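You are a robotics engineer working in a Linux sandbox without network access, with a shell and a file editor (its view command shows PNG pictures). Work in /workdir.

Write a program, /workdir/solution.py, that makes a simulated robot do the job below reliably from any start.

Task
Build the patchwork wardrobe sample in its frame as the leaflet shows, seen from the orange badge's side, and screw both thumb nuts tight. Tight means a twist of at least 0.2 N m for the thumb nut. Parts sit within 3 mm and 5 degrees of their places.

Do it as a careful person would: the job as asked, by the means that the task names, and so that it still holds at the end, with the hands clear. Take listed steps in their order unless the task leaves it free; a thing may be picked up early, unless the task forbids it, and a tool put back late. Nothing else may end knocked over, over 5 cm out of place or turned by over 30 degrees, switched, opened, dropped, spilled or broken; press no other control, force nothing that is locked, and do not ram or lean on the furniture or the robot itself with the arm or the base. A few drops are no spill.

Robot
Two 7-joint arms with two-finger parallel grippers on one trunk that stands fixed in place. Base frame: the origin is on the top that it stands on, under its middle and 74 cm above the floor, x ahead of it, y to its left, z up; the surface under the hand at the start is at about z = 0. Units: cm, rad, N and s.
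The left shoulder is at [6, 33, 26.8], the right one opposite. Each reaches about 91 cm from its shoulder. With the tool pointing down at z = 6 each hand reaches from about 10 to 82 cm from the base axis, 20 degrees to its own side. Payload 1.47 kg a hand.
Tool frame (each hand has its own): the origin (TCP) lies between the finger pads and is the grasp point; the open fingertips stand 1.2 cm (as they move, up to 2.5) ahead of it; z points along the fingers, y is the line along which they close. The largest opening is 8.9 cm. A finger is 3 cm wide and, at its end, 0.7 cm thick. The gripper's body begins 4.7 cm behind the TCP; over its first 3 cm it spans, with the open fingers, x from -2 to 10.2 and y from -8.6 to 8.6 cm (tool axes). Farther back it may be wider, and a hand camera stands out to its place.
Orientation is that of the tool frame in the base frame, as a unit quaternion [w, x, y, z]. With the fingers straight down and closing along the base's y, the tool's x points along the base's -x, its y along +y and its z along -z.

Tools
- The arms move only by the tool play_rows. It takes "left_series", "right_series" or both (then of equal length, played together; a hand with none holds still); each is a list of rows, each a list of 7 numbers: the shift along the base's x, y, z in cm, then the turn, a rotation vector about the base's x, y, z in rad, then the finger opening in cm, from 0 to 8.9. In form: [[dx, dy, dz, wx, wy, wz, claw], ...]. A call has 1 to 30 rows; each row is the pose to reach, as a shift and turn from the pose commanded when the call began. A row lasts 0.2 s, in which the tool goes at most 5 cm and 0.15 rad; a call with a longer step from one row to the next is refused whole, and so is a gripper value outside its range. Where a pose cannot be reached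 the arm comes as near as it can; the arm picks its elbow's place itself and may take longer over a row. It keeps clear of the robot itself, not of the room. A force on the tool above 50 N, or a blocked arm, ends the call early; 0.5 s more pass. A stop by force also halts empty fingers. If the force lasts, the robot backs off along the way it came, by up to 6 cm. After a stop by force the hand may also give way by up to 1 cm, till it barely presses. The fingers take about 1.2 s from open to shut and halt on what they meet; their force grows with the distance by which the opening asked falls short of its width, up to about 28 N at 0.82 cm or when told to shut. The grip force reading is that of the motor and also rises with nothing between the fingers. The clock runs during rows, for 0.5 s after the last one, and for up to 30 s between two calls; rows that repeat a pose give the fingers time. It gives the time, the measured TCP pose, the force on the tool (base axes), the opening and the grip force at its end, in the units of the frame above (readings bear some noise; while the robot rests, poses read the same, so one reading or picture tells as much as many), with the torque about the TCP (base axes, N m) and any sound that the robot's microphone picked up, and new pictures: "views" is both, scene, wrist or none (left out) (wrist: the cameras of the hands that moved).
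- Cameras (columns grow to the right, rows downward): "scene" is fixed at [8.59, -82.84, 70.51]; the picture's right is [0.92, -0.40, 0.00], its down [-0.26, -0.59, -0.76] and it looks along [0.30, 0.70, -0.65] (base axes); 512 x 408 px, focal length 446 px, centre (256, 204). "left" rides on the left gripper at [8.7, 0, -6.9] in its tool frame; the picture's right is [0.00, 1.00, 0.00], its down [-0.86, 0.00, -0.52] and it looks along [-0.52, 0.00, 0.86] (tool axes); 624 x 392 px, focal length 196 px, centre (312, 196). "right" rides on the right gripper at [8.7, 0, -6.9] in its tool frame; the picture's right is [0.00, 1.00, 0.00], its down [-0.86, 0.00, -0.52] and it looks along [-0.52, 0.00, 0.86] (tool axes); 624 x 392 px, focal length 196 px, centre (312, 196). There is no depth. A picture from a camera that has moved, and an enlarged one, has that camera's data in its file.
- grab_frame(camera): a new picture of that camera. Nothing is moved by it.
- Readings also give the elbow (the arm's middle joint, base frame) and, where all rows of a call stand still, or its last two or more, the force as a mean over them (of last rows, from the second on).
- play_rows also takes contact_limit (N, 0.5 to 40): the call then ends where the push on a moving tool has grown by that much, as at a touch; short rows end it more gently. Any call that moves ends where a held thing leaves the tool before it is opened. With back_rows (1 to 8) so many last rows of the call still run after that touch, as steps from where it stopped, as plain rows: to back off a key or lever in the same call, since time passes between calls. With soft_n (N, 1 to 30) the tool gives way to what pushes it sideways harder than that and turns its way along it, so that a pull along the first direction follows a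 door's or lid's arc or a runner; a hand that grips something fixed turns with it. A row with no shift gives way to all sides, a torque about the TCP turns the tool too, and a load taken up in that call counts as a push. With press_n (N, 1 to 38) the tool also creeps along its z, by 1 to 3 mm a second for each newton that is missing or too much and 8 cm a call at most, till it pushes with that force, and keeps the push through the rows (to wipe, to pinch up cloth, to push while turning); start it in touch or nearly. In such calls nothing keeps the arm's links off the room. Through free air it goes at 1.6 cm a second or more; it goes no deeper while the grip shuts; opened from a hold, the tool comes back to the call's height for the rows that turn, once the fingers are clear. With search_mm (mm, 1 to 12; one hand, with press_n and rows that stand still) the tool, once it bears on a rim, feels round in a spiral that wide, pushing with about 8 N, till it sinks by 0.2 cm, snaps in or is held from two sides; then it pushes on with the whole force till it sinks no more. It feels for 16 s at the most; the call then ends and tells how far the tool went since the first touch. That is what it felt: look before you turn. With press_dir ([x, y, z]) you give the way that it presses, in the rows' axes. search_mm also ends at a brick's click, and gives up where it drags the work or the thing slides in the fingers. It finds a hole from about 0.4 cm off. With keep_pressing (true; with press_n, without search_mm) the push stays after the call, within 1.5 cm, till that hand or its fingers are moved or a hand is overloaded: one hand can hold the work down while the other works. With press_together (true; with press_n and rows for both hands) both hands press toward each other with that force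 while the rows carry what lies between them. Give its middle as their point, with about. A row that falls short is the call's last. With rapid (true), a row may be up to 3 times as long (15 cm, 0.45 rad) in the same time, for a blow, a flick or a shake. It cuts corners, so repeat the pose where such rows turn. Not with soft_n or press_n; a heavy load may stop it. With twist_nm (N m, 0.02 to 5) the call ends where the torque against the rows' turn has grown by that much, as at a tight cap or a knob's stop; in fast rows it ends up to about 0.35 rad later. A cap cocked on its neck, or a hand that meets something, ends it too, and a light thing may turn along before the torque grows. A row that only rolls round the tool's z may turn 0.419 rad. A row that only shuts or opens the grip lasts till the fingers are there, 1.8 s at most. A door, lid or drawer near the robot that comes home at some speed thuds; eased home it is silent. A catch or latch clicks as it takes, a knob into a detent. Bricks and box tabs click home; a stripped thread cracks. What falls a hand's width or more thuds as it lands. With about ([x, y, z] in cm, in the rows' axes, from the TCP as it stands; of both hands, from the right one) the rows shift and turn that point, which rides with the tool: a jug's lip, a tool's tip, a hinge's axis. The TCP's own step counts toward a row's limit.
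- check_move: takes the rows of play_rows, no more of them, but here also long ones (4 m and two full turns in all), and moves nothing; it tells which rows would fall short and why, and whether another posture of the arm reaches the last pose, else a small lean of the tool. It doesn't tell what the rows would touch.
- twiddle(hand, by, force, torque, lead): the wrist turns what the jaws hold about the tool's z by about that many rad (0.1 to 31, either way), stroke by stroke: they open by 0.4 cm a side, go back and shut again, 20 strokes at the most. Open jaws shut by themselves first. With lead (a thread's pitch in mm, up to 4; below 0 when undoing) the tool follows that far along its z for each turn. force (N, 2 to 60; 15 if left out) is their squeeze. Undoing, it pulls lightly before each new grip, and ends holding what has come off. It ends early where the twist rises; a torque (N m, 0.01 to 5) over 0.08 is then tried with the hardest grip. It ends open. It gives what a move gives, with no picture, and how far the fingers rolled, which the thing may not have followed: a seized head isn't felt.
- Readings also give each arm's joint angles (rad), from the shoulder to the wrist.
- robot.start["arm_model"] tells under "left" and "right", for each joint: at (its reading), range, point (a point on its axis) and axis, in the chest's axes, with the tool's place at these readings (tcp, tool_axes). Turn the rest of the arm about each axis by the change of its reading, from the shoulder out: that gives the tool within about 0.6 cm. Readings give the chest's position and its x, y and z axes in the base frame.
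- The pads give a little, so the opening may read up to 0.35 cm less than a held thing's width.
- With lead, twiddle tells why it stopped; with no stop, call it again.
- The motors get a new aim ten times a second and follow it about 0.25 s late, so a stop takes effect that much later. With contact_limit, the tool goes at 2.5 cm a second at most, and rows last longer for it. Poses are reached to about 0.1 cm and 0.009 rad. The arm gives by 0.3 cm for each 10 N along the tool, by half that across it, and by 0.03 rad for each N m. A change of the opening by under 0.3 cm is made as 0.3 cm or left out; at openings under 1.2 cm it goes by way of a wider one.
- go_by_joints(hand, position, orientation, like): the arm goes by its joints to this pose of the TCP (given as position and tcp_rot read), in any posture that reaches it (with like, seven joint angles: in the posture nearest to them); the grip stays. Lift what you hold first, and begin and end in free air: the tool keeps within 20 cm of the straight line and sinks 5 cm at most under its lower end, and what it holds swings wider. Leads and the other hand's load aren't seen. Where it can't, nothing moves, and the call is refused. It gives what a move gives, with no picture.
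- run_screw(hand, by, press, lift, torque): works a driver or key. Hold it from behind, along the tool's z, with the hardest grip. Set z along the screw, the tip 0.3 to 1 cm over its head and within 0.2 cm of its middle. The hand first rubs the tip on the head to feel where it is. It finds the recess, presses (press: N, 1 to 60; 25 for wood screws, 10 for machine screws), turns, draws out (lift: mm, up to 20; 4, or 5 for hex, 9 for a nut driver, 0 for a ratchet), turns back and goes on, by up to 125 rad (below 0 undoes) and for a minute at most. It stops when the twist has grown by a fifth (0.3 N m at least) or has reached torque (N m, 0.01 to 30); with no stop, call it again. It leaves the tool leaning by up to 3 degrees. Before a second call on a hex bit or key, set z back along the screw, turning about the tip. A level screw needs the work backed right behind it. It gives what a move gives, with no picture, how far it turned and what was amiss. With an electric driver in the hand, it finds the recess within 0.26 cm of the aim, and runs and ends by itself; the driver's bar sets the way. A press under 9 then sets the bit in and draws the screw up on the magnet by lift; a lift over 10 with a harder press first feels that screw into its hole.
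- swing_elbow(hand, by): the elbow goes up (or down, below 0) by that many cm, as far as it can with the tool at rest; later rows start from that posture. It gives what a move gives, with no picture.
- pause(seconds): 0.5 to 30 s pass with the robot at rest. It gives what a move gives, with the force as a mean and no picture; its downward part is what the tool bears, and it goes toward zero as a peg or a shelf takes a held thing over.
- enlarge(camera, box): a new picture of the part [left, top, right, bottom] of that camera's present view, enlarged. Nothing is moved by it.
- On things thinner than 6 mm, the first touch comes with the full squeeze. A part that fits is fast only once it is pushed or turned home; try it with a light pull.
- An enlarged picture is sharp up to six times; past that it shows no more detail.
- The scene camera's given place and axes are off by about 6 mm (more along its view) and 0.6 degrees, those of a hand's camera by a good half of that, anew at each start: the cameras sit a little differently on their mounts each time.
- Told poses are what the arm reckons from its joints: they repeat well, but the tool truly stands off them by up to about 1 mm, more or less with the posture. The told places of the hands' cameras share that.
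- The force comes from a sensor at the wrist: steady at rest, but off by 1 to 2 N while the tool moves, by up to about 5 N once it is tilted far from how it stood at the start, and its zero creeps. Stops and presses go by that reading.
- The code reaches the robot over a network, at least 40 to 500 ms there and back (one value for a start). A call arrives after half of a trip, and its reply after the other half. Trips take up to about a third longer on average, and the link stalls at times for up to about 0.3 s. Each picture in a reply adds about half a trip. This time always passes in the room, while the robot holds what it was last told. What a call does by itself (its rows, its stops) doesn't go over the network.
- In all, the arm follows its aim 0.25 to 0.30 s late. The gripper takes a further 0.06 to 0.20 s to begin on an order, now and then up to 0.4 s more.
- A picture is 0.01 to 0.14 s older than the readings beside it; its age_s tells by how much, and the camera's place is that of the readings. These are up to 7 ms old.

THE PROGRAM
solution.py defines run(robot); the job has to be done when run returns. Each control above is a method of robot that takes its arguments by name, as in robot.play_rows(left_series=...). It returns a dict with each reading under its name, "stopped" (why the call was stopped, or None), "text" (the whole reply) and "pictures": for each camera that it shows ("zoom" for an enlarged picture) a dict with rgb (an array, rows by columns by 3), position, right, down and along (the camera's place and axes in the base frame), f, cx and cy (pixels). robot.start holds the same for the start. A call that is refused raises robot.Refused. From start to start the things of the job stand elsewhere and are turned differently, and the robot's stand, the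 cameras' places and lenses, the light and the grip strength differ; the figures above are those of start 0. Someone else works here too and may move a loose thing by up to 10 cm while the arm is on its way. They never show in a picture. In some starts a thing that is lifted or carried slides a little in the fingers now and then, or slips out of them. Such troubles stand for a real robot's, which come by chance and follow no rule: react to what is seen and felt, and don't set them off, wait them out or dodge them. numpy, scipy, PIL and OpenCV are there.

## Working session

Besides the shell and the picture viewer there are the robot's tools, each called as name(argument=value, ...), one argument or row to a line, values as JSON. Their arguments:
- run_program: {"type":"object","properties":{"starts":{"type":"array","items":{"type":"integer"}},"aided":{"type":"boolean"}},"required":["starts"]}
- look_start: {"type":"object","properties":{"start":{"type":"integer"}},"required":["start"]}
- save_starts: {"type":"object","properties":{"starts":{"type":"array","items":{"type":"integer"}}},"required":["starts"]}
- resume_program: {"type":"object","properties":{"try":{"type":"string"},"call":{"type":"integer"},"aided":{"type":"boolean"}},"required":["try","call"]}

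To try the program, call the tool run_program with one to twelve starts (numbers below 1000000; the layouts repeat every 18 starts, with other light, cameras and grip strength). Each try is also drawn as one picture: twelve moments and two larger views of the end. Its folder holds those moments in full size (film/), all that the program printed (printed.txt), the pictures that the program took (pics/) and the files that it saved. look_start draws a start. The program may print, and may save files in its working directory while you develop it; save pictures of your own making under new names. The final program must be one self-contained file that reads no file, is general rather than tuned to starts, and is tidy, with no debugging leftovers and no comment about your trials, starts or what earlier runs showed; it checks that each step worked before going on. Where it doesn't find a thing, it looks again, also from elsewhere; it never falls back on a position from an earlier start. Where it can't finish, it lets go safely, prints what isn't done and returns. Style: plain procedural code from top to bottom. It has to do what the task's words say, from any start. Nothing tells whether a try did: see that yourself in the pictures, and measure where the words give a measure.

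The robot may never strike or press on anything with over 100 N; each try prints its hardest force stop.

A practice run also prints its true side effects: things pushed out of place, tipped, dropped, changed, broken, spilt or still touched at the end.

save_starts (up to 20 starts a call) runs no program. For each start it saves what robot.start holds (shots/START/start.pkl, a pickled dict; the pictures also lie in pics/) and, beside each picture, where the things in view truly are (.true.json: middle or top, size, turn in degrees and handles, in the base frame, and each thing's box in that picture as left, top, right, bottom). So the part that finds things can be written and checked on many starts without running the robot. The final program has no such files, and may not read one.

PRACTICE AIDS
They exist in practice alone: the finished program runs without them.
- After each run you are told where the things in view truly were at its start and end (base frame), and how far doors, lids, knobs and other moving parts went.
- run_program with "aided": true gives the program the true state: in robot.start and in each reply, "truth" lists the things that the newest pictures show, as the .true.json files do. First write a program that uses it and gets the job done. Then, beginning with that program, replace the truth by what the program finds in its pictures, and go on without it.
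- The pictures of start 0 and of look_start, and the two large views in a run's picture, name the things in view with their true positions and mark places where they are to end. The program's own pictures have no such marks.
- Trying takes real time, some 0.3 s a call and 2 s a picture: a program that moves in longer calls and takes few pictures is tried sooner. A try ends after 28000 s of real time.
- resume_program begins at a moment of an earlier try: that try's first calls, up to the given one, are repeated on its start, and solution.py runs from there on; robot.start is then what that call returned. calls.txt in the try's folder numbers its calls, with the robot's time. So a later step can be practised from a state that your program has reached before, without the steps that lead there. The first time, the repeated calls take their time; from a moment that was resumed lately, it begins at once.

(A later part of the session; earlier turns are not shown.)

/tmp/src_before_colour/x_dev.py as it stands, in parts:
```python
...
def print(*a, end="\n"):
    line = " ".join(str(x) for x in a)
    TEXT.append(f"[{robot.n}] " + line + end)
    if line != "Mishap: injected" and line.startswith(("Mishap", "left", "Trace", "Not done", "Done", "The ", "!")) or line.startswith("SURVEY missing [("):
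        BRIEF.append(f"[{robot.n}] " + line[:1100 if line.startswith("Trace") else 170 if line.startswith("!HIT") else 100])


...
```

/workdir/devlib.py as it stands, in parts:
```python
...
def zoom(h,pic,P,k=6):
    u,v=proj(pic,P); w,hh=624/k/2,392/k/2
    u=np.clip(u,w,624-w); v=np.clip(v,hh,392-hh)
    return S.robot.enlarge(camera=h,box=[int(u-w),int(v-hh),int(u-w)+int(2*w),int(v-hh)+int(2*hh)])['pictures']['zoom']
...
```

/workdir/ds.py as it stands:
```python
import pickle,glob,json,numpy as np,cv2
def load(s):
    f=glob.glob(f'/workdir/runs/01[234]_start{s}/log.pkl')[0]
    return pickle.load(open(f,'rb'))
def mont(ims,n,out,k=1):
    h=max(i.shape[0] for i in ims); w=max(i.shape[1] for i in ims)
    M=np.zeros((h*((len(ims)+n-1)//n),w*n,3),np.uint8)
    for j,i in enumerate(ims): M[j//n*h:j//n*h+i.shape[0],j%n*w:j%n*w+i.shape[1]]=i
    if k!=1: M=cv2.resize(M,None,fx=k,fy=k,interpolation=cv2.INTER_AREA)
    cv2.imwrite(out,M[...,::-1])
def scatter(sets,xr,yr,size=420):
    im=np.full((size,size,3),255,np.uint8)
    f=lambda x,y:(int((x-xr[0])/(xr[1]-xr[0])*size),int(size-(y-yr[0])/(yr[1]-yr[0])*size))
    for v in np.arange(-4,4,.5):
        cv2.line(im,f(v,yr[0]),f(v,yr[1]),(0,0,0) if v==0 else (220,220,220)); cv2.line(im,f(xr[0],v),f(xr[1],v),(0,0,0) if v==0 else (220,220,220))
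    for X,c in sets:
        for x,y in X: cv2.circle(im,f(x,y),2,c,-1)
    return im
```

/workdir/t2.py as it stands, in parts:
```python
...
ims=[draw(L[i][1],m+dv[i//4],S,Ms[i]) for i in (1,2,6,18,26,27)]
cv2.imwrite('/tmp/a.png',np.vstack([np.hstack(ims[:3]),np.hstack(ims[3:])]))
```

run_program(
  starts=[507,508,509,510,511,512,513,514,515,516,517,518],
)

```text
start 507: the program ran to its end; ended at 1554 s after 880 calls; force stops 0; side effects: none; picture: runs/048_start507/film.png
truly, at the start (base frame, cm): grooved stile middle [41.4, 34.9, 10.6], turned -104.0 degrees; grooved stile middle [38.8, -53.3, 10.6], turned -57.0 degrees; tall panel middle [43.9, 23.1, 4.0], turned -90.0 degrees; trim strip middle [14.1, 10.3, 0.6], turned -74.0 degrees; medium panel middle [21.8, -34.1, 2.8], turned -95.0 degrees; trim strip middle [23.7, -6.8, 0.6], turned -46.0 degrees; low panel middle [17.5, -44.5, 1.4], turned -6.0 degrees; medium panel middle [39.1, 23.1, 2.8], turned -90.0 degrees; trim strip middle [11.4, -15.6, 0.6], turned -21.0 degrees; tall panel middle [31.4, -35.0, 4.0], turned -95.0 degrees; trim strip middle [16.9, -2.4, 0.6], turned -90.0 degrees; low panel middle [27.3, 38.3, 1.4], turned 71.0 degrees; medium panel middle [34.3, 23.1, 2.8], turned -90.0 degrees; trim strip middle [20.5, 11.1, 0.6], turned 87.0 degrees; low panel middle [24.7, 23.0, 2.0], turned -90.0 degrees; trim strip middle [52.4, -3.7, 0.6], turned -26.0 degrees
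truly, at the end (base frame, cm): grooved stile middle [40.5, -12.0, 11.6], turned -90.0 degrees; grooved stile middle [40.5, 0.0, 11.6], turned 90.0 degrees; tall panel middle [40.5, 5.9, 7.4], turned 90.0 degrees; medium panel middle [40.5, 6.0, 14.2], turned -90.0 degrees; trim strip middle [40.6, -18.0, 9.0], turned -90.0 degrees; medium panel middle [40.5, -6.0, 6.2], turned -90.0 degrees; trim strip middle [40.6, -17.9, 13.0], turned 90.0 degrees; tall panel middle [40.6, -6.1, 13.0], turned -90.0 degrees; low panel middle [40.6, -6.1, 19.0], turned 90.0 degrees; medium panel middle [40.5, -18.0, 6.2], turned -90.0 degrees; trim strip middle [40.6, -6.0, 9.0], turned 90.0 degrees; low panel middle [40.6, -17.9, 11.0], turned -90.0 degrees; trim strip middle [40.6, -6.1, 17.0], turned -90.0 degrees; tall panel middle [40.6, -17.9, 17.0], turned -90.0 degrees; top rail middle [40.5, -6.0, 21.2], turned -90.0 degrees; thumb nut middle [40.5, 11.9, 22.7], turned -57.0 degrees
Mishap: there is no room to put the strip down
Done: the wardrobe is built and both nuts are tight.

start 508: the program ran to its end; ended at 1998 s after 840 calls; force stops 0; side effects: none; picture: runs/048_start508/film.png
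truly, at the start (base frame, cm): grooved stile middle [33.6, 34.6, 10.6], turned -102.0 degrees; grooved stile middle [47.9, -48.9, 10.6], turned -91.0 degrees; tall panel middle [44.2, 23.9, 4.0], turned -91.0 degrees; trim strip middle [24.0, 4.6, 0.6], turned 170.0 degrees; medium panel middle [35.0, -33.8, 2.8], turned -96.0 degrees; trim strip middle [23.9, -15.1, 0.6], turned -107.0 degrees; low panel middle [32.9, -59.7, 1.4], turned -150.0 degrees; medium panel middle [39.4, 24.0, 2.8], turned -91.0 degrees; trim strip middle [17.7, -16.7, 0.6], turned 103.0 degrees; tall panel middle [44.6, -34.8, 4.0], turned -96.0 degrees; trim strip middle [28.8, -4.5, 0.6], turned -96.0 degrees; low panel middle [25.3, 43.5, 1.4], turned 24.0 degrees; medium panel middle [34.6, 24.1, 2.8], turned -91.0 degrees; trim strip middle [18.9, 18.4, 0.6], turned -65.0 degrees; low panel middle [52.8, 21.3, 1.4], turned -93.0 degrees; trim strip middle [21.8, -35.0, 0.6], turned -131.0 degrees
truly, at the end (base frame, cm): grooved stile middle [40.5, 0.0, 11.6], turned -90.0 degrees; grooved stile middle [40.5, -12.0, 11.6], turned -90.0 degrees; tall panel middle [40.6, 6.0, 7.4], turned 90.0 degrees; trim strip middle [40.6, -18.0, 9.0], turned 90.0 degrees; medium panel middle [40.5, 6.0, 14.2], turned -90.0 degrees; trim strip middle [40.6, -6.0, 17.0], turned -90.0 degrees; medium panel middle [40.5, -6.0, 6.2], turned -90.0 degrees; tall panel middle [40.6, -6.0, 13.0], turned -90.0 degrees; trim strip middle [40.5, 6.0, 11.4], turned -90.0 degrees; low panel middle [40.5, -6.0, 19.0], turned -90.0 degrees; medium panel middle [40.5, -18.0, 6.2], turned 90.0 degrees; trim strip middle [40.6, -6.0, 9.0], turned -90.0 degrees; low panel middle [40.6, -18.0, 11.0], turned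 -90.0 degrees; trim strip middle [40.6, -18.0, 13.0], turned -90.0 degrees; tall panel middle [40.6, -18.0, 17.0], turned 90.0 degrees; top rail middle [40.6, -6.0, 21.2], turned 90.0 degrees
Mishap: the left hand did not get to [30.  5. 33.]: stopped in row 7 (left hand): the held thing left the tool; the commanded pose is now the measured one
Mishap: the medium did not come up: stopped in row 7 (left hand): the held thing left the tool; the commanded pose is now the measured one
Done: the wardrobe is built and both nuts are tight.

start 509: the program ran to its end; ended at 1468 s after 641 calls; force stops 0; side effects: none; picture: runs/048_start509/film.png
truly, at the start (base frame, cm): grooved stile middle [50.1, 27.6, 10.6], turned -124.0 degrees; grooved stile middle [33.8, -61.9, 10.6], turned -86.0 degrees; tall panel middle [48.7, 16.3, 4.0], turned -85.0 degrees; trim strip middle [14.8, -3.0, 0.6], turned 164.0 degrees; medium panel middle [34.5, -49.0, 2.8], turned -92.0 degrees; trim strip middle [16.4, -16.1, 0.6], turned -147.0 degrees; low panel middle [17.0, -28.4, 1.4], turned -93.0 degrees; medium panel middle [43.9, 15.9, 2.8], turned -85.0 degrees; trim strip middle [24.8, -31.1, 0.6], turned -99.0 degrees; tall panel middle [44.1, -49.4, 4.0], turned -92.0 degrees; trim strip middle [21.4, 3.3, 0.6], turned 161.0 degrees; low panel middle [60.1, -8.4, 1.4], turned -71.0 degrees; medium panel middle [39.1, 15.5, 2.8], turned -85.0 degrees; trim strip middle [26.9, -18.3, 0.6], turned -91.0 degrees; trim strip middle [52.4, -29.9, 0.6], turned -108.0 degrees; tall panel middle [39.3, -49.2, 4.0], turned -92.0 degrees
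truly, at the end (base frame, cm): grooved stile middle [40.5, -10.0, 11.6], turned -90.0 degrees; grooved stile middle [40.5, -21.9, 11.6], turned -90.0 degrees; tall panel middle [40.5, -4.1, 7.4], turned -90.0 degrees; trim strip middle [40.6, -4.1, 11.4], turned 90.0 degrees; medium panel middle [40.5, -4.0, 14.2], turned -90.0 degrees; trim strip middle [40.6, -16.0, 9.0], turned -90.0 degrees; low panel middle [40.6, -4.0, 19.0], turned 90.0 degrees; medium panel middle [40.6, -16.0, 6.2], turned -90.0 degrees; trim strip middle [40.6, -4.1, 17.0], turned 90.0 degrees; tall panel middle [40.6, -16.0, 13.0], turned -90.0 degrees; trim strip middle [40.6, -27.9, 9.0], turned 90.0 degrees; low panel middle [40.6, -16.0, 19.0], turned -90.0 degrees; medium panel middle [40.5, -27.9, 6.2], turned -90.0 degrees; trim strip middle [40.6, -28.0, 13.0], turned 90.0 degrees; low panel middle [40.6, -27.9, 11.0], turned -90.0 degrees; trim strip middle [40.6, -16.0, 17.0], turned -90.0 degrees
Done: the wardrobe is built and both nuts are tight.

start 510: the program ran to its end; ended at 2270 s after 933 calls; force stops 0; side effects: none; picture: runs/048_start510/film.png
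truly, at the start (base frame, cm): grooved stile middle [35.0, 37.1, 10.6], turned -73.0 degrees; grooved stile middle [39.7, -48.5, 10.6], turned -65.0 degrees; tall panel middle [47.9, 25.3, 4.0], turned -76.0 degrees; trim strip middle [12.4, 23.0, 0.6], turned -125.0 degrees; medium panel middle [26.0, -34.9, 2.8], turned -87.0 degrees; trim strip middle [19.3, -14.5, 0.6], turned -159.0 degrees; low panel middle [32.3, -58.9, 1.4], turned -45.0 degrees; medium panel middle [43.2, 24.2, 2.8], turned -76.0 degrees; tall panel middle [35.6, -34.4, 4.0], turned -87.0 degrees; trim strip middle [58.3, 1.1, 0.6], turned 46.0 degrees; low panel middle [33.9, 21.9, 2.0], turned -76.0 degrees; medium panel middle [38.5, 23.0, 2.8], turned -76.0 degrees; trim strip middle [12.3, -3.9, 0.6], turned -21.0 degrees; low panel middle [29.2, 20.7, 2.0], turned -76.0 degrees; trim strip middle [52.5, -11.2, 0.6], turned -80.0 degrees; tall panel middle [30.8, -34.6, 4.0], turned -87.0 degrees
truly, at the end (base frame, cm): grooved stile middle [40.5, 0.0, 11.6], turned -90.0 degrees; grooved stile middle [40.5, -12.0, 11.6], turned -90.0 degrees; tall panel middle [40.6, 6.0, 7.4], turned -90.0 degrees; medium panel middle [40.5, 6.0, 14.2], turned 90.0 degrees; trim strip middle [40.6, -5.9, 9.0], turned -90.0 degrees; medium panel middle [40.5, -6.0, 6.2], turned -90.0 degrees; tall panel middle [40.6, -6.0, 13.0], turned -90.0 degrees; trim strip middle [40.6, -17.9, 9.0], turned 90.0 degrees; low panel middle [40.6, -5.9, 19.0], turned -90.0 degrees; medium panel middle [40.5, -17.9, 6.2], turned -90.0 degrees; low panel middle [40.5, -17.9, 11.0], turned -90.0 degrees; trim strip middle [40.6, -17.9, 13.0], turned -90.0 degrees; tall panel middle [40.5, -17.9, 17.0], turned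 -90.0 degrees; top rail middle [40.5, -5.9, 21.2], turned -90.0 degrees; thumb nut middle [40.5, -23.9, 22.7], turned 67.0 degrees
Mishap: the medium did not come up: stopped in row 5 (left hand): the held thing left the tool; the commanded pose is now the measured one
Mishap: the strip is not where it was seen
Done: the wardrobe is built and both nuts are tight.

start 511: the program ran to its end; ended at 1593 s after 675 calls; force stops 0; side effects: none; picture: runs/048_start511/film.png
truly, at the start (base frame, cm): grooved stile middle [51.9, 34.3, 10.6], turned -82.0 degrees; grooved stile middle [38.8, -55.1, 10.6], turned -72.0 degrees; tall panel middle [52.6, 22.5, 4.0], turned -74.0 degrees; trim strip middle [17.2, 16.8, 0.6], turned -69.0 degrees; medium panel middle [28.5, -40.7, 2.8], turned -92.0 degrees; trim strip middle [22.7, 1.8, 0.6], turned -113.0 degrees; low panel middle [17.1, -28.0, 1.4], turned -83.0 degrees; medium panel middle [48.0, 21.2, 2.8], turned -74.0 degrees; trim strip middle [23.1, -24.1, 0.6], turned -92.0 degrees; tall panel middle [38.1, -41.1, 4.0], turned -92.0 degrees; trim strip middle [54.9, -10.6, 0.6], turned -3.0 degrees; low panel middle [18.6, 37.8, 1.4], turned 177.0 degrees; medium panel middle [43.4, 19.8, 2.8], turned -74.0 degrees; trim strip middle [18.4, -10.4, 0.6], turned -107.0 degrees; low panel middle [34.2, 17.2, 2.0], turned -74.0 degrees; trim strip middle [10.4, 6.1, 0.6], turned 96.0 degrees
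truly, at the end (base frame, cm): grooved stile middle [40.5, -5.0, 11.6], turned -90.0 degrees; grooved stile middle [40.5, -16.9, 11.6], turned -90.0 degrees; tall panel middle [40.5, 1.0, 7.4], turned -90.0 degrees; medium panel middle [40.6, 1.0, 14.2], turned -90.0 degrees; medium panel middle [40.5, -11.0, 6.2], turned -90.0 degrees; trim strip middle [40.6, -22.9, 13.0], turned -90.0 degrees; tall panel middle [40.6, -11.0, 13.0], turned -90.0 degrees; trim strip middle [40.5, -11.0, 9.0], turned 90.0 degrees; low panel middle [40.6, -11.0, 19.0], turned -90.0 degrees; medium panel middle [40.6, -22.9, 6.2], turned -90.0 degrees; trim strip middle [40.6, -22.9, 9.0], turned -90.0 degrees; low panel middle [40.6, -22.9, 11.0], turned -90.0 degrees; trim strip middle [40.5, -11.0, 17.0], turned 90.0 degrees; tall panel middle [40.6, -22.9, 17.0], turned -90.0 degrees; top rail middle [40.5, -11.0, 21.2], turned -90.0 degrees; thumb nut middle [40.5, 6.9, 22.6], turned 67.0 degrees
Done: the wardrobe is built and both nuts are tight.

start 512: the program ran to its end; ended at 1892 s after 840 calls; force stops 0; side effects: none; picture: runs/048_start512/film.png
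truly, at the start (base frame, cm): grooved stile middle [43.2, 50.2, 10.6], turned -82.0 degrees; grooved stile middle [48.8, -28.8, 10.6], turned -100.0 degrees; tall panel middle [50.8, 39.7, 4.0], turned -86.0 degrees; trim strip middle [18.9, -0.4, 0.6], turned 8.0 degrees; medium panel middle [31.3, -28.4, 2.8], turned -78.0 degrees; trim strip middle [12.6, 19.7, 0.6], turned 114.0 degrees; low panel middle [10.6, -16.9, 1.4], turned 117.0 degrees; medium panel middle [46.0, 39.4, 2.8], turned -86.0 degrees; trim strip middle [20.5, -10.2, 0.6], turned 50.0 degrees; tall panel middle [40.7, -26.3, 4.0], turned -78.0 degrees; trim strip middle [58.9, 3.0, 0.6], turned -109.0 degrees; low panel middle [36.4, 38.8, 2.0], turned -86.0 degrees; medium panel middle [41.2, 39.1, 2.8], turned -86.0 degrees; trim strip middle [27.9, 1.0, 0.6], turned -90.0 degrees; low panel middle [20.8, 47.8, 1.4], turned 38.0 degrees; trim strip middle [20.9, 13.8, 0.6], turned -63.0 degrees
truly, at the end (base frame, cm): grooved stile middle [40.5, 10.0, 11.6], turned -90.0 degrees; grooved stile middle [40.5, -1.9, 11.6], turned -90.0 degrees; tall panel middle [40.6, 16.0, 7.4], turned -90.0 degrees; trim strip middle [40.6, 4.0, 9.0], turned 90.0 degrees; medium panel middle [40.6, 16.0, 14.2], turned -90.0 degrees; trim strip middle [40.6, 16.0, 17.0], turned 90.0 degrees; low panel middle [40.6, 15.9, 19.0], turned -90.0 degrees; medium panel middle [40.6, 4.0, 6.2], turned -90.0 degrees; trim strip middle [40.6, 16.0, 11.4], turned 90.0 degrees; tall panel middle [40.6, 4.0, 13.0], turned -90.0 degrees; trim strip middle [40.6, -7.9, 9.0], turned -90.0 degrees; low panel middle [40.6, 4.0, 19.0], turned -90.0 degrees; medium panel middle [40.5, -7.9, 6.2], turned -90.0 degrees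; trim strip middle [40.6, 4.0, 17.0], turned -90.0 degrees; low panel middle [40.5, -7.9, 11.0], turned 90.0 degrees; trim strip middle [40.6, -7.9, 13.0], turned -90.0 degrees
Mishap: the stile did not come up: stopped in row 7 (left hand): the held thing left the tool; the commanded pose is now the measured one
Done: the wardrobe is built and both nuts are tight.

start 513: the program ran to its end; ended at 2483 s after 1013 calls; force stops 0; side effects: none; picture: runs/048_start513/film.png
truly, at the start (base frame, cm): grooved stile middle [35.4, 45.4, 10.6], turned -98.0 degrees; grooved stile middle [24.4, -41.7, 10.6], turned -97.0 degrees; tall panel middle [38.7, 27.5, 4.0], turned -90.0 degrees; trim strip middle [10.7, -2.4, 0.6], turned 102.0 degrees; medium panel middle [19.0, -29.6, 2.8], turned -92.0 degrees; trim strip middle [8.5, -12.0, 0.6], turned -178.0 degrees; low panel middle [15.8, -56.1, 1.4], turned -77.0 degrees; medium panel middle [33.9, 27.5, 2.8], turned -90.0 degrees; tall panel middle [28.6, -30.0, 4.0], turned -92.0 degrees; trim strip middle [13.7, 9.2, 0.6], turned -7.0 degrees; low panel middle [9.3, 25.4, 1.4], turned 4.0 degrees; medium panel middle [29.1, 27.6, 2.8], turned -90.0 degrees; trim strip middle [15.3, -1.9, 0.6], turned -99.0 degrees; low panel middle [19.9, 41.8, 1.4], turned 40.0 degrees; trim strip middle [42.2, 12.6, 0.6], turned -133.0 degrees; tall panel middle [23.8, -29.8, 4.0], turned -92.0 degrees
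truly, at the end (base frame, cm): grooved stile middle [30.5, 4.9, 11.6], turned -90.0 degrees; tall panel middle [30.5, 10.9, 7.4], turned -90.0 degrees; trim strip middle [30.6, -12.9, 13.0], turned 90.0 degrees; medium panel middle [30.5, -1.0, 6.2], turned -90.0 degrees; medium panel middle [30.5, -13.0, 6.2], turned -90.0 degrees; low panel middle [30.6, -13.0, 11.0], turned 90.0 degrees; trim strip middle [30.5, -13.0, 9.0], turned -90.0 degrees; tall panel middle [30.5, -13.0, 17.0], turned 90.0 degrees; top rail middle [30.5, -1.0, 21.2], turned -90.0 degrees; thumb nut middle [30.5, 16.9, 22.7], turned -49.0 degrees; thumb nut middle [30.5, -18.9, 22.7], turned 107.0 degrees
Mishap: the tall was stopped on its way: stopped in row 3 (left hand): the held thing left the tool; the commanded pose is now the measured one
Mishap: the right hand did not get to [ 21. -12.  28.]: stopped in row 4 (right hand): the held thing left the tool; the commanded pose is now the measured one
Done: the wardrobe is built and both nuts are tight.

start 514: the program ran to its end; ended at 1543 s after 676 calls; force stops 0; side effects: none; picture: runs/048_start514/film.png
truly, at the start (base frame, cm): grooved stile middle [38.9, 41.9, 10.6], turned -78.0 degrees; grooved stile middle [48.4, -47.6, 10.6], turned -77.0 degrees; tall panel middle [43.9, 29.6, 4.0], turned -89.0 degrees; trim strip middle [24.3, 3.9, 0.6], turned -74.0 degrees; medium panel middle [30.7, -35.6, 2.8], turned -82.0 degrees; trim strip middle [14.7, -2.1, 0.6], turned 141.0 degrees; low panel middle [20.8, -9.0, 1.4], turned -177.0 degrees; medium panel middle [39.1, 29.5, 2.8], turned -89.0 degrees; trim strip middle [49.0, -29.6, 0.6], turned -97.0 degrees; tall panel middle [40.2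, -34.3, 4.0], turned -82.0 degrees; trim strip middle [49.5, 23.0, 0.6], turned 105.0 degrees; low panel middle [21.2, 45.7, 1.4], turned -144.0 degrees; medium panel middle [34.3, 29.4, 2.8], turned -89.0 degrees; trim strip middle [58.0, -15.4, 0.6], turned 34.0 degrees; low panel middle [11.5, 13.1, 1.4], turned 103.0 degrees; trim strip middle [54.6, 0.9, 0.6], turned -44.0 degrees
truly, at the end (base frame, cm): grooved stile middle [40.5, 5.0, 11.6], turned -90.0 degrees; grooved stile middle [40.5, -7.0, 11.6], turned -90.0 degrees; tall panel middle [40.5, 10.9, 7.4], turned 90.0 degrees; trim strip middle [40.6, -1.0, 9.0], turned -90.0 degrees; medium panel middle [40.6, 11.0, 14.2], turned -90.0 degrees; trim strip middle [40.6, 10.9, 11.4], turned 90.0 degrees; low panel middle [40.6, 11.0, 19.0], turned -90.0 degrees; medium panel middle [40.5, -1.0, 6.2], turned -90.0 degrees; trim strip middle [40.5, -12.9, 9.0], turned -90.0 degrees; tall panel middle [40.6, -1.0, 13.0], turned -90.0 degrees; trim strip middle [40.6, -1.0, 17.0], turned 90.0 degrees; low panel middle [40.6, -1.1, 19.0], turned -90.0 degrees; medium panel middle [40.5, -12.9, 6.2], turned -90.0 degrees; trim strip middle [40.5, 10.9, 17.0], turned -90.0 degrees; trim strip middle [40.5, -12.9, 13.0], turned 90.0 degrees; tall panel middle [40.6, -12.9, 17.0], turned -90.0 degrees
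Done: the wardrobe is built and both nuts are tight.

start 515: the program ran to its end; ended at 2659 s after 1490 calls; force stops 0; side effects: none; picture: runs/048_start515/film.png
truly, at the start (base frame, cm): grooved stile middle [34.2, 37.5, 10.6], turned -53.0 degrees; grooved stile middle [32.1, -48.6, 10.6], turned -84.0 degrees; tall panel middle [48.1, 26.4, 4.0], turned -86.0 degrees; trim strip middle [17.9, 0.0, 0.6], turned -89.0 degrees; medium panel middle [28.1, -35.0, 2.8], turned -81.0 degrees; trim strip middle [23.6, 11.6, 0.6], turned 81.0 degrees; low panel middle [11.0, -47.9, 1.4], turned 105.0 degrees; medium panel middle [43.3, 26.0, 2.8], turned -86.0 degrees; trim strip middle [13.4, -13.7, 0.6], turned -157.0 degrees; tall panel middle [37.6, -33.5, 4.0], turned -81.0 degrees; trim strip middle [11.7, 13.4, 0.6], turned 116.0 degrees; low panel middle [55.3, 13.5, 1.4], turned -18.0 degrees; medium panel middle [38.5, 25.7, 2.8], turned -86.0 degrees; trim strip middle [57.0, 2.6, 0.6], turned 84.0 degrees; low panel middle [16.4, 25.5, 1.4], turned -140.0 degrees; trim strip middle [23.8, -17.1, 0.6], turned -54.0 degrees
truly, at the end (base frame, cm): grooved stile middle [40.5, 0.0, 11.6], turned -90.0 degrees; tall panel middle [40.5, 5.9, 7.4], turned -90.0 degrees; trim strip middle [40.5, 5.9, 11.4], turned -90.0 degrees; medium panel middle [40.5, 6.0, 14.2], turned -90.0 degrees; trim strip middle [40.5, -6.0, 9.0], turned 90.0 degrees; medium panel middle [40.5, -6.0, 6.2], turned -90.0 degrees; tall panel middle [40.5, -6.0, 13.0], turned -90.0 degrees; low panel middle [40.5, -6.1, 19.0], turned -90.0 degrees; medium panel middle [40.5, -17.9, 6.2], turned -90.0 degrees; trim strip middle [40.5, -17.9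, 9.0], turned 90.0 degrees; low panel middle [40.5, -17.9, 11.0], turned 90.0 degrees; trim strip middle [40.6, -17.9, 13.0], turned -90.0 degrees; tall panel middle [40.5, -17.9, 17.0], turned -90.0 degrees; top rail middle [40.6, -6.1, 21.2], turned -90.0 degrees; thumb nut middle [40.5, 11.9, 22.7], turned -40.0 degrees; thumb nut middle [40.5, -23.9, 22.7], turned -108.0 degrees
Mishap: the tall did not come up: stopped in row 7 (right hand): the held thing left the tool; the commanded pose is now the measured one
Mishap: the low was stopped on its way: stopped in row 3 (right hand): the held thing left the tool; the commanded pose is now the measured one
Mishap: the strip stuck on its way down
Mishap: the left hand did not get to [31.  5. 28.]: stopped in row 10 (left hand): the held thing left the tool; the commanded pose is now the measured one
Mishap: the strip is not where it was seen
Mishap: the right hand did not get to [30. -6. 28.]: stopped in row 4 (right hand): the held thing left the tool; the commanded pose is now the measured one
Done: the wardrobe is built and both nuts are tight.

start 516: the program ran to its end; ended at 1891 s after 772 calls; force stops 0; side effects: none; picture: runs/048_start516/film.png
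truly, at the start (base frame, cm): grooved stile middle [37.4, 51.7, 10.6], turned -89.0 degrees; grooved stile middle [41.0, -31.6, 10.6], turned -100.0 degrees; tall panel middle [36.5, 41.3, 4.0], turned -92.0 degrees; trim strip middle [9.5, 16.6, 0.6], turned -89.0 degrees; medium panel middle [19.4, -21.6, 2.8], turned -75.0 degrees; trim strip middle [51.8, 2.5, 0.6], turned 71.0 degrees; low panel middle [34.5, -20.4, 1.4], turned 95.0 degrees; medium panel middle [31.7, 41.5, 2.8], turned -92.0 degrees; tall panel middle [28.6, -19.1, 4.0], turned -75.0 degrees; trim strip middle [14.8, 20.3, 0.6], turned -80.0 degrees; low panel middle [46.3, 46.1, 1.4], turned 121.0 degrees; medium panel middle [26.9, 41.6, 2.8], turned -92.0 degrees; low panel middle [54.5, 17.6, 1.4], turned 68.0 degrees; tall panel middle [24.0, -20.3, 4.0], turned -75.0 degrees; top rail middle [26.8, 7.5, 0.7], turned -90.0 degrees; thumb nut middle [19.8, 52.0, 0.9], turned -40.0 degrees
truly, at the end (base frame, cm): grooved stile middle [35.5, 14.9, 11.6], turned -90.0 degrees; grooved stile middle [35.5, 3.0, 11.6], turned -90.0 degrees; tall panel middle [35.6, 20.9, 7.4], turned 90.0 degrees; trim strip middle [35.6, -2.9, 9.0], turned 90.0 degrees; low panel middle [35.6, 20.9, 19.0], turned 90.0 degrees; medium panel middle [35.6, 9.0, 6.2], turned -90.0 degrees; tall panel middle [35.5, 9.0, 13.0], turned -90.0 degrees; low panel middle [35.6, 8.9, 19.0], turned 90.0 degrees; medium panel middle [35.5, -2.9, 6.2], turned -90.0 degrees; low panel middle [35.6, -2.9, 11.0], turned 90.0 degrees; top rail middle [35.6, 9.0, 21.2], turned -90.0 degrees
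Mishap: the strip is not where it was seen
Done: the wardrobe is built and both nuts are tight.

start 517: the program ran to its end; ended at 5380 s after 3077 calls; force stops 0; side effects: none; picture: runs/048_start517/film.png
truly, at the start (base frame, cm): grooved stile middle [38.9, 70.3, 10.6], turned -104.0 degrees; grooved stile middle [32.9, -17.1, 10.6], turned -84.0 degrees; tall panel middle [44.5, 53.5, 4.0], turned -93.0 degrees; trim strip middle [23.9, 38.5, 0.6], turned 94.0 degrees; medium panel middle [35.9, -3.8, 2.8], turned -92.0 degrees; trim strip middle [20.0, 25.5, 0.6], turned -133.0 degrees; low panel middle [12.2, 9.3, 1.4], turned -162.0 degrees; medium panel middle [39.7, 53.8, 2.8], turned -93.0 degrees; trim strip middle [14.1, 46.9, 0.6], turned 87.0 degrees; tall panel middle [45.5, -4.1, 4.0], turned -92.0 degrees; trim strip middle [52.8, 23.1, 0.6], turned 105.0 degrees; low panel middle [56.0, 47.7, 1.4], turned 110.0 degrees; medium panel middle [34.9, 54.1, 2.8], turned -93.0 degrees; trim strip middle [56.9, 8.9, 0.6], turned -169.0 degrees; low panel middle [9.8, 66.6, 1.4], turned 72.0 degrees; trim strip middle [16.6, -1.9, 0.6], turned -177.0 degrees
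truly, at the end (base frame, cm): grooved stile middle [40.5, 29.9, 11.6], turned -90.0 degrees; grooved stile middle [40.5, 18.0, 11.6], turned -90.0 degrees; tall panel middle [40.6, 36.0, 7.4], turned 90.0 degrees; trim strip middle [40.6, 36.0, 17.0], turned 90.0 degrees; medium panel middle [40.6, 36.0, 14.2], turned -90.0 degrees; trim strip middle [40.6, 12.0, 13.0], turned -90.0 degrees; low panel middle [40.6, 36.0, 19.0], turned 90.0 degrees; medium panel middle [40.5, 24.0, 6.2], turned -90.0 degrees; tall panel middle [40.5, 24.0, 13.0], turned -90.0 degrees; trim strip middle [40.6, 12.0, 9.0], turned 90.0 degrees; low panel middle [40.6, 23.9, 19.0], turned 90.0 degrees; medium panel middle [40.5, 12.1, 6.2], turned -90.0 degrees; trim strip middle [40.6, 35.9, 11.4], turned -90.0 degrees; low panel middle [40.5, 12.0, 11.0], turned -90.0 degrees; tall panel middle [40.5, 12.0, 17.0], turned 90.0 degrees; top rail middle [40.6, 24.0, 21.2], turned -90.0 degrees
Mishap: the strip did not come up: stopped in row 6 (left hand): the held thing left the tool; the commanded pose is now the measured one
Mishap: the low is not in its seat
Mishap: the fingers did not get down to the low
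Mishap: the fingers did not get down to the low
Mishap: the fingers did not get down to the low
Mishap: the fingers did not get down to the low
Mishap: the strip did not come up: stopped in row 7 (right hand): the held thing left the tool; the commanded pose is now the measured one
Mishap: the tall did not come up: stopped in row 5 (left hand): the held thing left the tool; the commanded pose is now the measured one
Mishap: the right hand did not get to [30.  6. 29.]: stopped in row 13 (right hand): the held thing left the tool; the commanded pose is now the measured one
Mishap: the fingers did not get down to the nut
Mishap: the fingers did not get down to the nut
Mishap: the fingers did not get down to the nut
Mishap: the fingers did not get down to the nut
Mishap: the nut is not where it was seen
Mishap: the fingers did not get down to the nut
Mishap: the fingers did not get down to the nut
Mishap: the fingers did not get down to the nut
Mishap: the fingers did not get down to the nut
Not done: black nut (left)

start 518: the program ran to its end; ended at 1987 s after 898 calls; force stops 0; side effects: none; picture: runs/048_start518/film.png
truly, at the start (base frame, cm): grooved stile middle [42.4, 41.0, 10.6], turned -97.0 degrees; grooved stile middle [40.4, -47.8, 10.6], turned -101.0 degrees; tall panel middle [42.8, 28.9, 4.0], turned -87.0 degrees; trim strip middle [23.9, 15.0, 0.6], turned -80.0 degrees; medium panel middle [22.7, -31.8, 2.8], turned -89.0 degrees; trim strip middle [18.4, 1.7, 0.6], turned 52.0 degrees; low panel middle [44.5, -34.1, 1.4], turned 41.0 degrees; medium panel middle [38.0, 28.7, 2.8], turned -87.0 degrees; trim strip middle [14.5, -22.3, 0.6], turned 24.0 degrees; tall panel middle [32.3, -31.6, 4.0], turned -89.0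 degrees; trim strip middle [52.3, -2.4, 0.6], turned 90.0 degrees; low panel middle [30.4, 46.4, 1.4], turned 176.0 degrees; medium panel middle [33.2, 28.4, 2.8], turned -87.0 degrees; trim strip middle [14.4, 12.3, 0.6], turned -40.0 degrees; low panel middle [17.8, 43.0, 1.4], turned 89.0 degrees; trim strip middle [9.8, -7.9, 0.6], turned -163.0 degrees
truly, at the end (base frame, cm): grooved stile middle [40.5, 4.9, 11.6], turned -90.0 degrees; grooved stile middle [40.5, -7.0, 11.6], turned -90.0 degrees; tall panel middle [40.5, 10.9, 7.4], turned 90.0 degrees; trim strip middle [40.6, -1.0, 9.0], turned -90.0 degrees; medium panel middle [40.5, 11.0, 14.2], turned -90.0 degrees; trim strip middle [40.6, 10.9, 11.4], turned 90.0 degrees; low panel middle [40.5, 10.9, 19.0], turned 90.0 degrees; medium panel middle [40.5, -1.0, 6.2], turned -90.0 degrees; trim strip middle [40.6, -12.9, 13.0], turned 90.0 degrees; tall panel middle [40.5, -1.0, 13.0], turned -90.0 degrees; trim strip middle [40.6, -1.0, 17.0], turned 90.0 degrees; low panel middle [40.5, -1.0, 19.0], turned 90.0 degrees; medium panel middle [40.6, -12.9, 6.2], turned 90.0 degrees; trim strip middle [40.5, -12.9, 9.0], turned 90.0 degrees; low panel middle [40.6, -12.9, 11.0], turned 90.0 degrees; trim strip middle [40.5, 10.9, 17.0], turned -90.0 degrees
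Mishap: the right hand did not get to [ 30. -12.  28.]: stopped in row 11 (right hand): the held thing left the tool; the commanded pose is now the measured one
Mishap: the strip did not come up: stopped in row 7 (left hand): the held thing left the tool; the commanded pose is now the measured one
Done: the wardrobe is built and both nuts are tight.
```

```bash
cd /workdir; cp solution.py good_048.py; ls runs/048_start517 runs/048_start517/film; ls runs/048_start517/pics | wc -l; tail -3 runs/048_start517/calls.txt | cut -c1-200
```

```text
runs/048_start517:
calls.txt
film
film.png
pics
printed.txt
solution.py

runs/048_start517/film:
00_0s.png
01_79s.png
02_239s.png
03_470s.png
04_919s.png
05_1257s.png
06_1928s.png
07_2637s.png
08_3247s.png
09_3798s.png
10_4669s.png
11_5380s.png
2662
3075 5372.1 s play_rows
3076 5373.6 s play_rows
3077 5380.2 s play_rows
```

View /workdir/runs/048_start517/film.png

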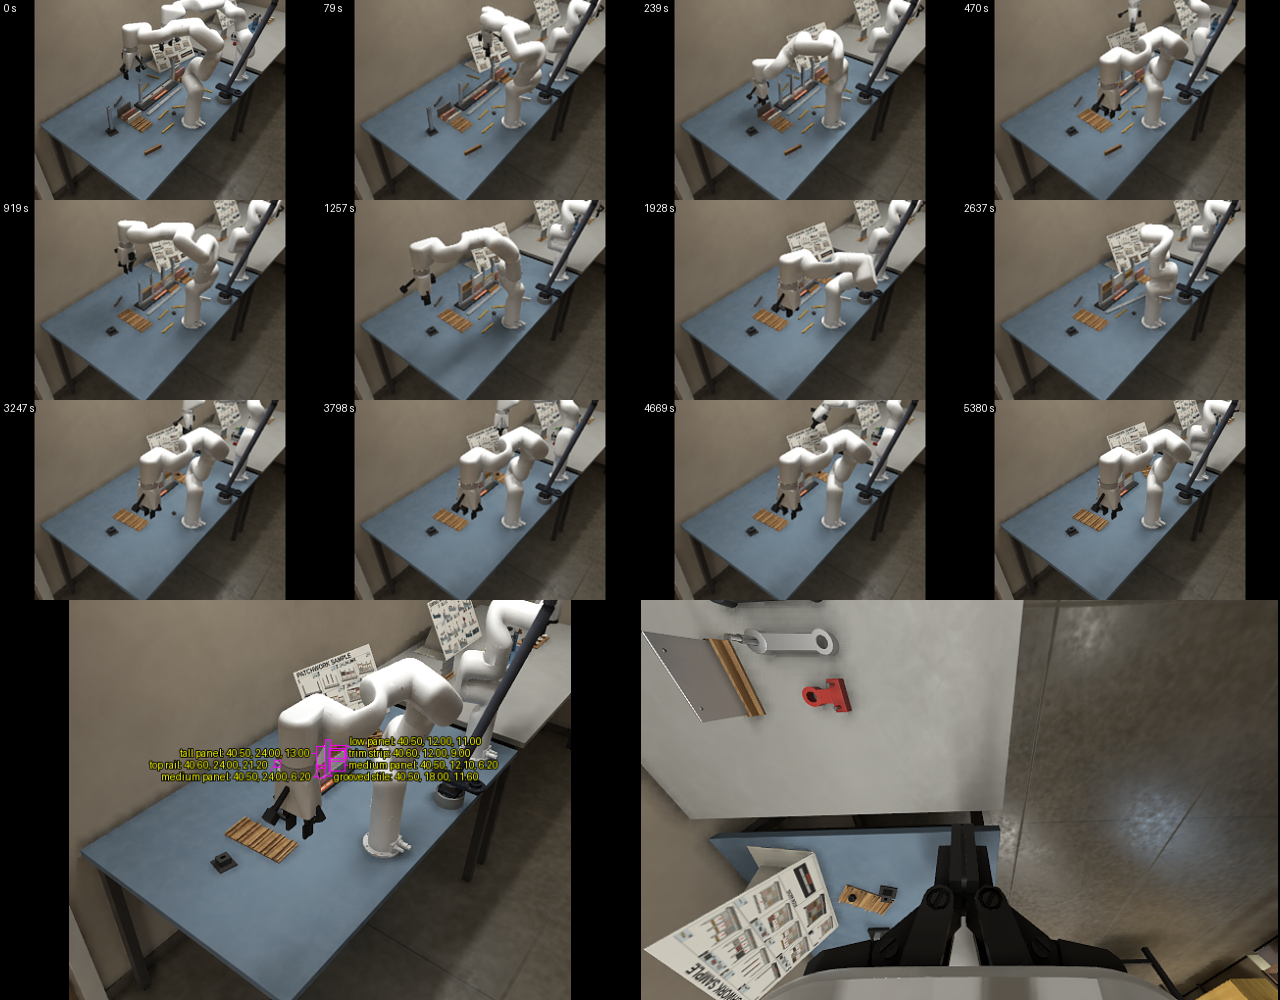

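```bash
cd /workdir; ls runs/048_start517/pics/*.png | sed 's/.*\///' | sort -n | tail -5; awk '{print $4}' runs/048_start517/calls.txt | uniq -c | awk '{n+=$1; print n, $1, $2}' | tail -150 | awk '{printf "%s:%s%s ", $1,$2,substr($3,1,2)}'; cat runs/048_start517/pics/$(ls runs/048_start517/pics | grep -v true | grep json | sort -n | tail -1)
```

```text
3146_zoom.png
3147_zoom.png
3149_zoom.png
3150_zoom.png
3157_zoom.png
2848:2en 2849:1pl 2850:1ch 2852:2pl 2853:1en 2858:5pl 2859:1go 2860:1pl 2861:1sw 2863:2en 2864:1pl 2866:2en 2867:1pl 2869:2en 2870:1pl 2872:2en 2873:1pl 2874:1sw 2876:2en 2877:1pl 2879:2en 2880:1pl 2882:2en 2883:1pl 2885:2en 2886:1pl 2888:2en 2890:2pl 2892:2en 2893:1pl 2895:2en 2896:1pl 2898:2en 2899:1pl 2901:2en 2902:1pl 2903:1sw 2905:2en 2906:1pl 2908:2en 2909:1pl 2911:2en 2912:1pl 2914:2en 2915:1pl 2917:2en 2918:1pl 2919:1ch 2920:1pl 2921:1en 2922:1ch 2923:1pl 2924:1en 2925:1ch 2926:1pl 2927:1en 2928:1ch 2929:1pl 2930:1en 2931:1ch 2933:2pl 2934:1en 2935:1pl 2936:1en 2942:6pl 2944:2en 2945:1pl 2947:2en 2948:1pl 2950:2en 2951:1pl 2953:2en 2954:1pl 2955:1sw 2957:2en 2958:1pl 2960:2en 2961:1pl 2963:2en 2964:1pl 2966:2en 2967:1pl 2969:2en 2971:2pl 2973:2en 2974:1pl 2976:2en 2977:1pl 2979:2en 2980:1pl 2982:2en 2983:1pl 2985:2en 2986:1pl 2988:2en 2989:1pl 2991:2en 2992:1pl 2994:2en 2995:1pl 2997:2en 2998:1pl 2999:1ch 3002:3pl 3003:1en 3004:1pl 3005:1en 3011:6pl 3013:2en 3014:1pl 3016:2en 3017:1pl 3019:2en 3020:1pl 3022:2en 3023:1pl 3025:2en 3026:1pl 3028:2en 3029:1pl 3031:2en 3032:1pl 3034:2en 3035:1pl 3037:2en 3039:2pl 3041:2en 3042:1pl 3044:2en 3045:1pl 3047:2en 3048:1pl 3050:2en 3051:1pl 3053:2en 3054:1pl 3056:2en 3057:1pl 3059:2en 3060:1pl 3062:2en 3063:1pl 3065:2en 3066:1pl 3067:1go 3068:1pl 3069:1ch 3071:2pl 3072:1en 3077:5pl {"position": [44.73, -19.99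, 21.22], "right": [-0.9997, -0.0227, 0.0001], "down": [-0.0195, 0.8568, 0.5152], "along": [-0.0118, 0.515, -0.857], "f": 1176.1, "cx": 300.0, "cy": 325.0, "age_s": 0.045}
```

```bash
cd /workdir; cat > t37.py <<'E'
# t37.py RUN first last [step]: non-survey zoom pictures of a run without a log -> /tmp/a.png
import sys,glob,json,cv2,numpy as np
from ds import mont
d='/workdir/runs/'+sys.argv[1]; a,b=int(sys.argv[2]),int(sys.argv[3]); step=int(sys.argv[4]) if len(sys.argv)>4 else 1
fs=sorted([f for f in glob.glob(d+'/pics/*zoom.json')],key=lambda f:int(f.split('/')[-1].split('_')[0])); ims=[]
for f in fs:
    n=int(f.split('/')[-1].split('_')[0]); j=json.load(open(f))
    if a<=n<=b and not 335<j['f']<360:
        im=cv2.imread(f[:-4]+'png')[...,::-1].copy(); cv2.putText(im,f"{n} {np.round(j['position']).astype(int)}",(3,30),0,1,(255,255,0),2); ims.append(cv2.resize(im,(624,392)))
print(len(ims)); ims=ims[::step][:36]; mont(ims,4 if len(ims)<=16 else 6,'/tmp/a.png',.55 if len(ims)<=16 else .38)
E
python3 t37.py 048_start517 2150 3200
```

```text
78
```

View /tmp/a.png

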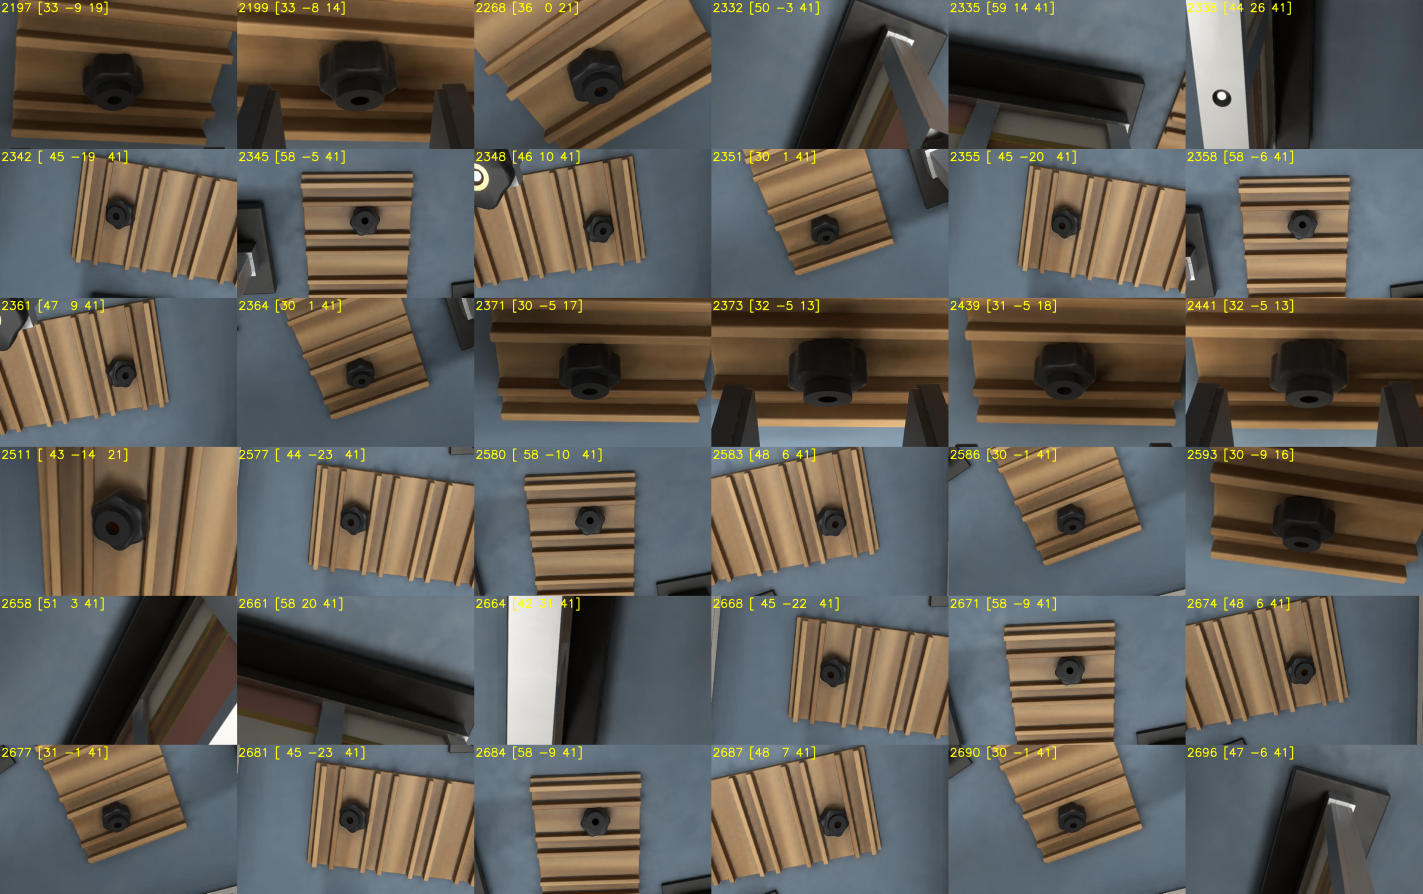

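```bash
cd /workdir; python3 - <<'E'
import glob,cv2
from ds import mont
ims=[]
for d in sorted(glob.glob('runs/048_*')):
    f=sorted(glob.glob(d+'/film/*.png'))[-1]; im=cv2.imread(f)[...,::-1].copy(); print(im.shape,end=' ')
    h,w=im.shape[:2]; im=cv2.resize(im[int(.12*h):int(.62*h),int(.33*w):int(.78*w)],(460,408),interpolation=cv2.INTER_CUBIC); im=cv2.convertScaleAbs(im,alpha=1.35); cv2.putText(im,d[-3:],(3,25),0,.9,(255,255,0),2); ims.append(im)
mont(ims,4,'/tmp/a1.png',.9)
E
python3 t37.py 048_start517 700 1700 2
```

```text
(400, 640, 3) (400, 640, 3) (400, 640, 3) (400, 640, 3) (400, 640, 3) (400, 640, 3) (400, 640, 3) (400, 640, 3) (400, 640, 3) (400, 640, 3) (400, 640, 3) (400, 640, 3) 88
```

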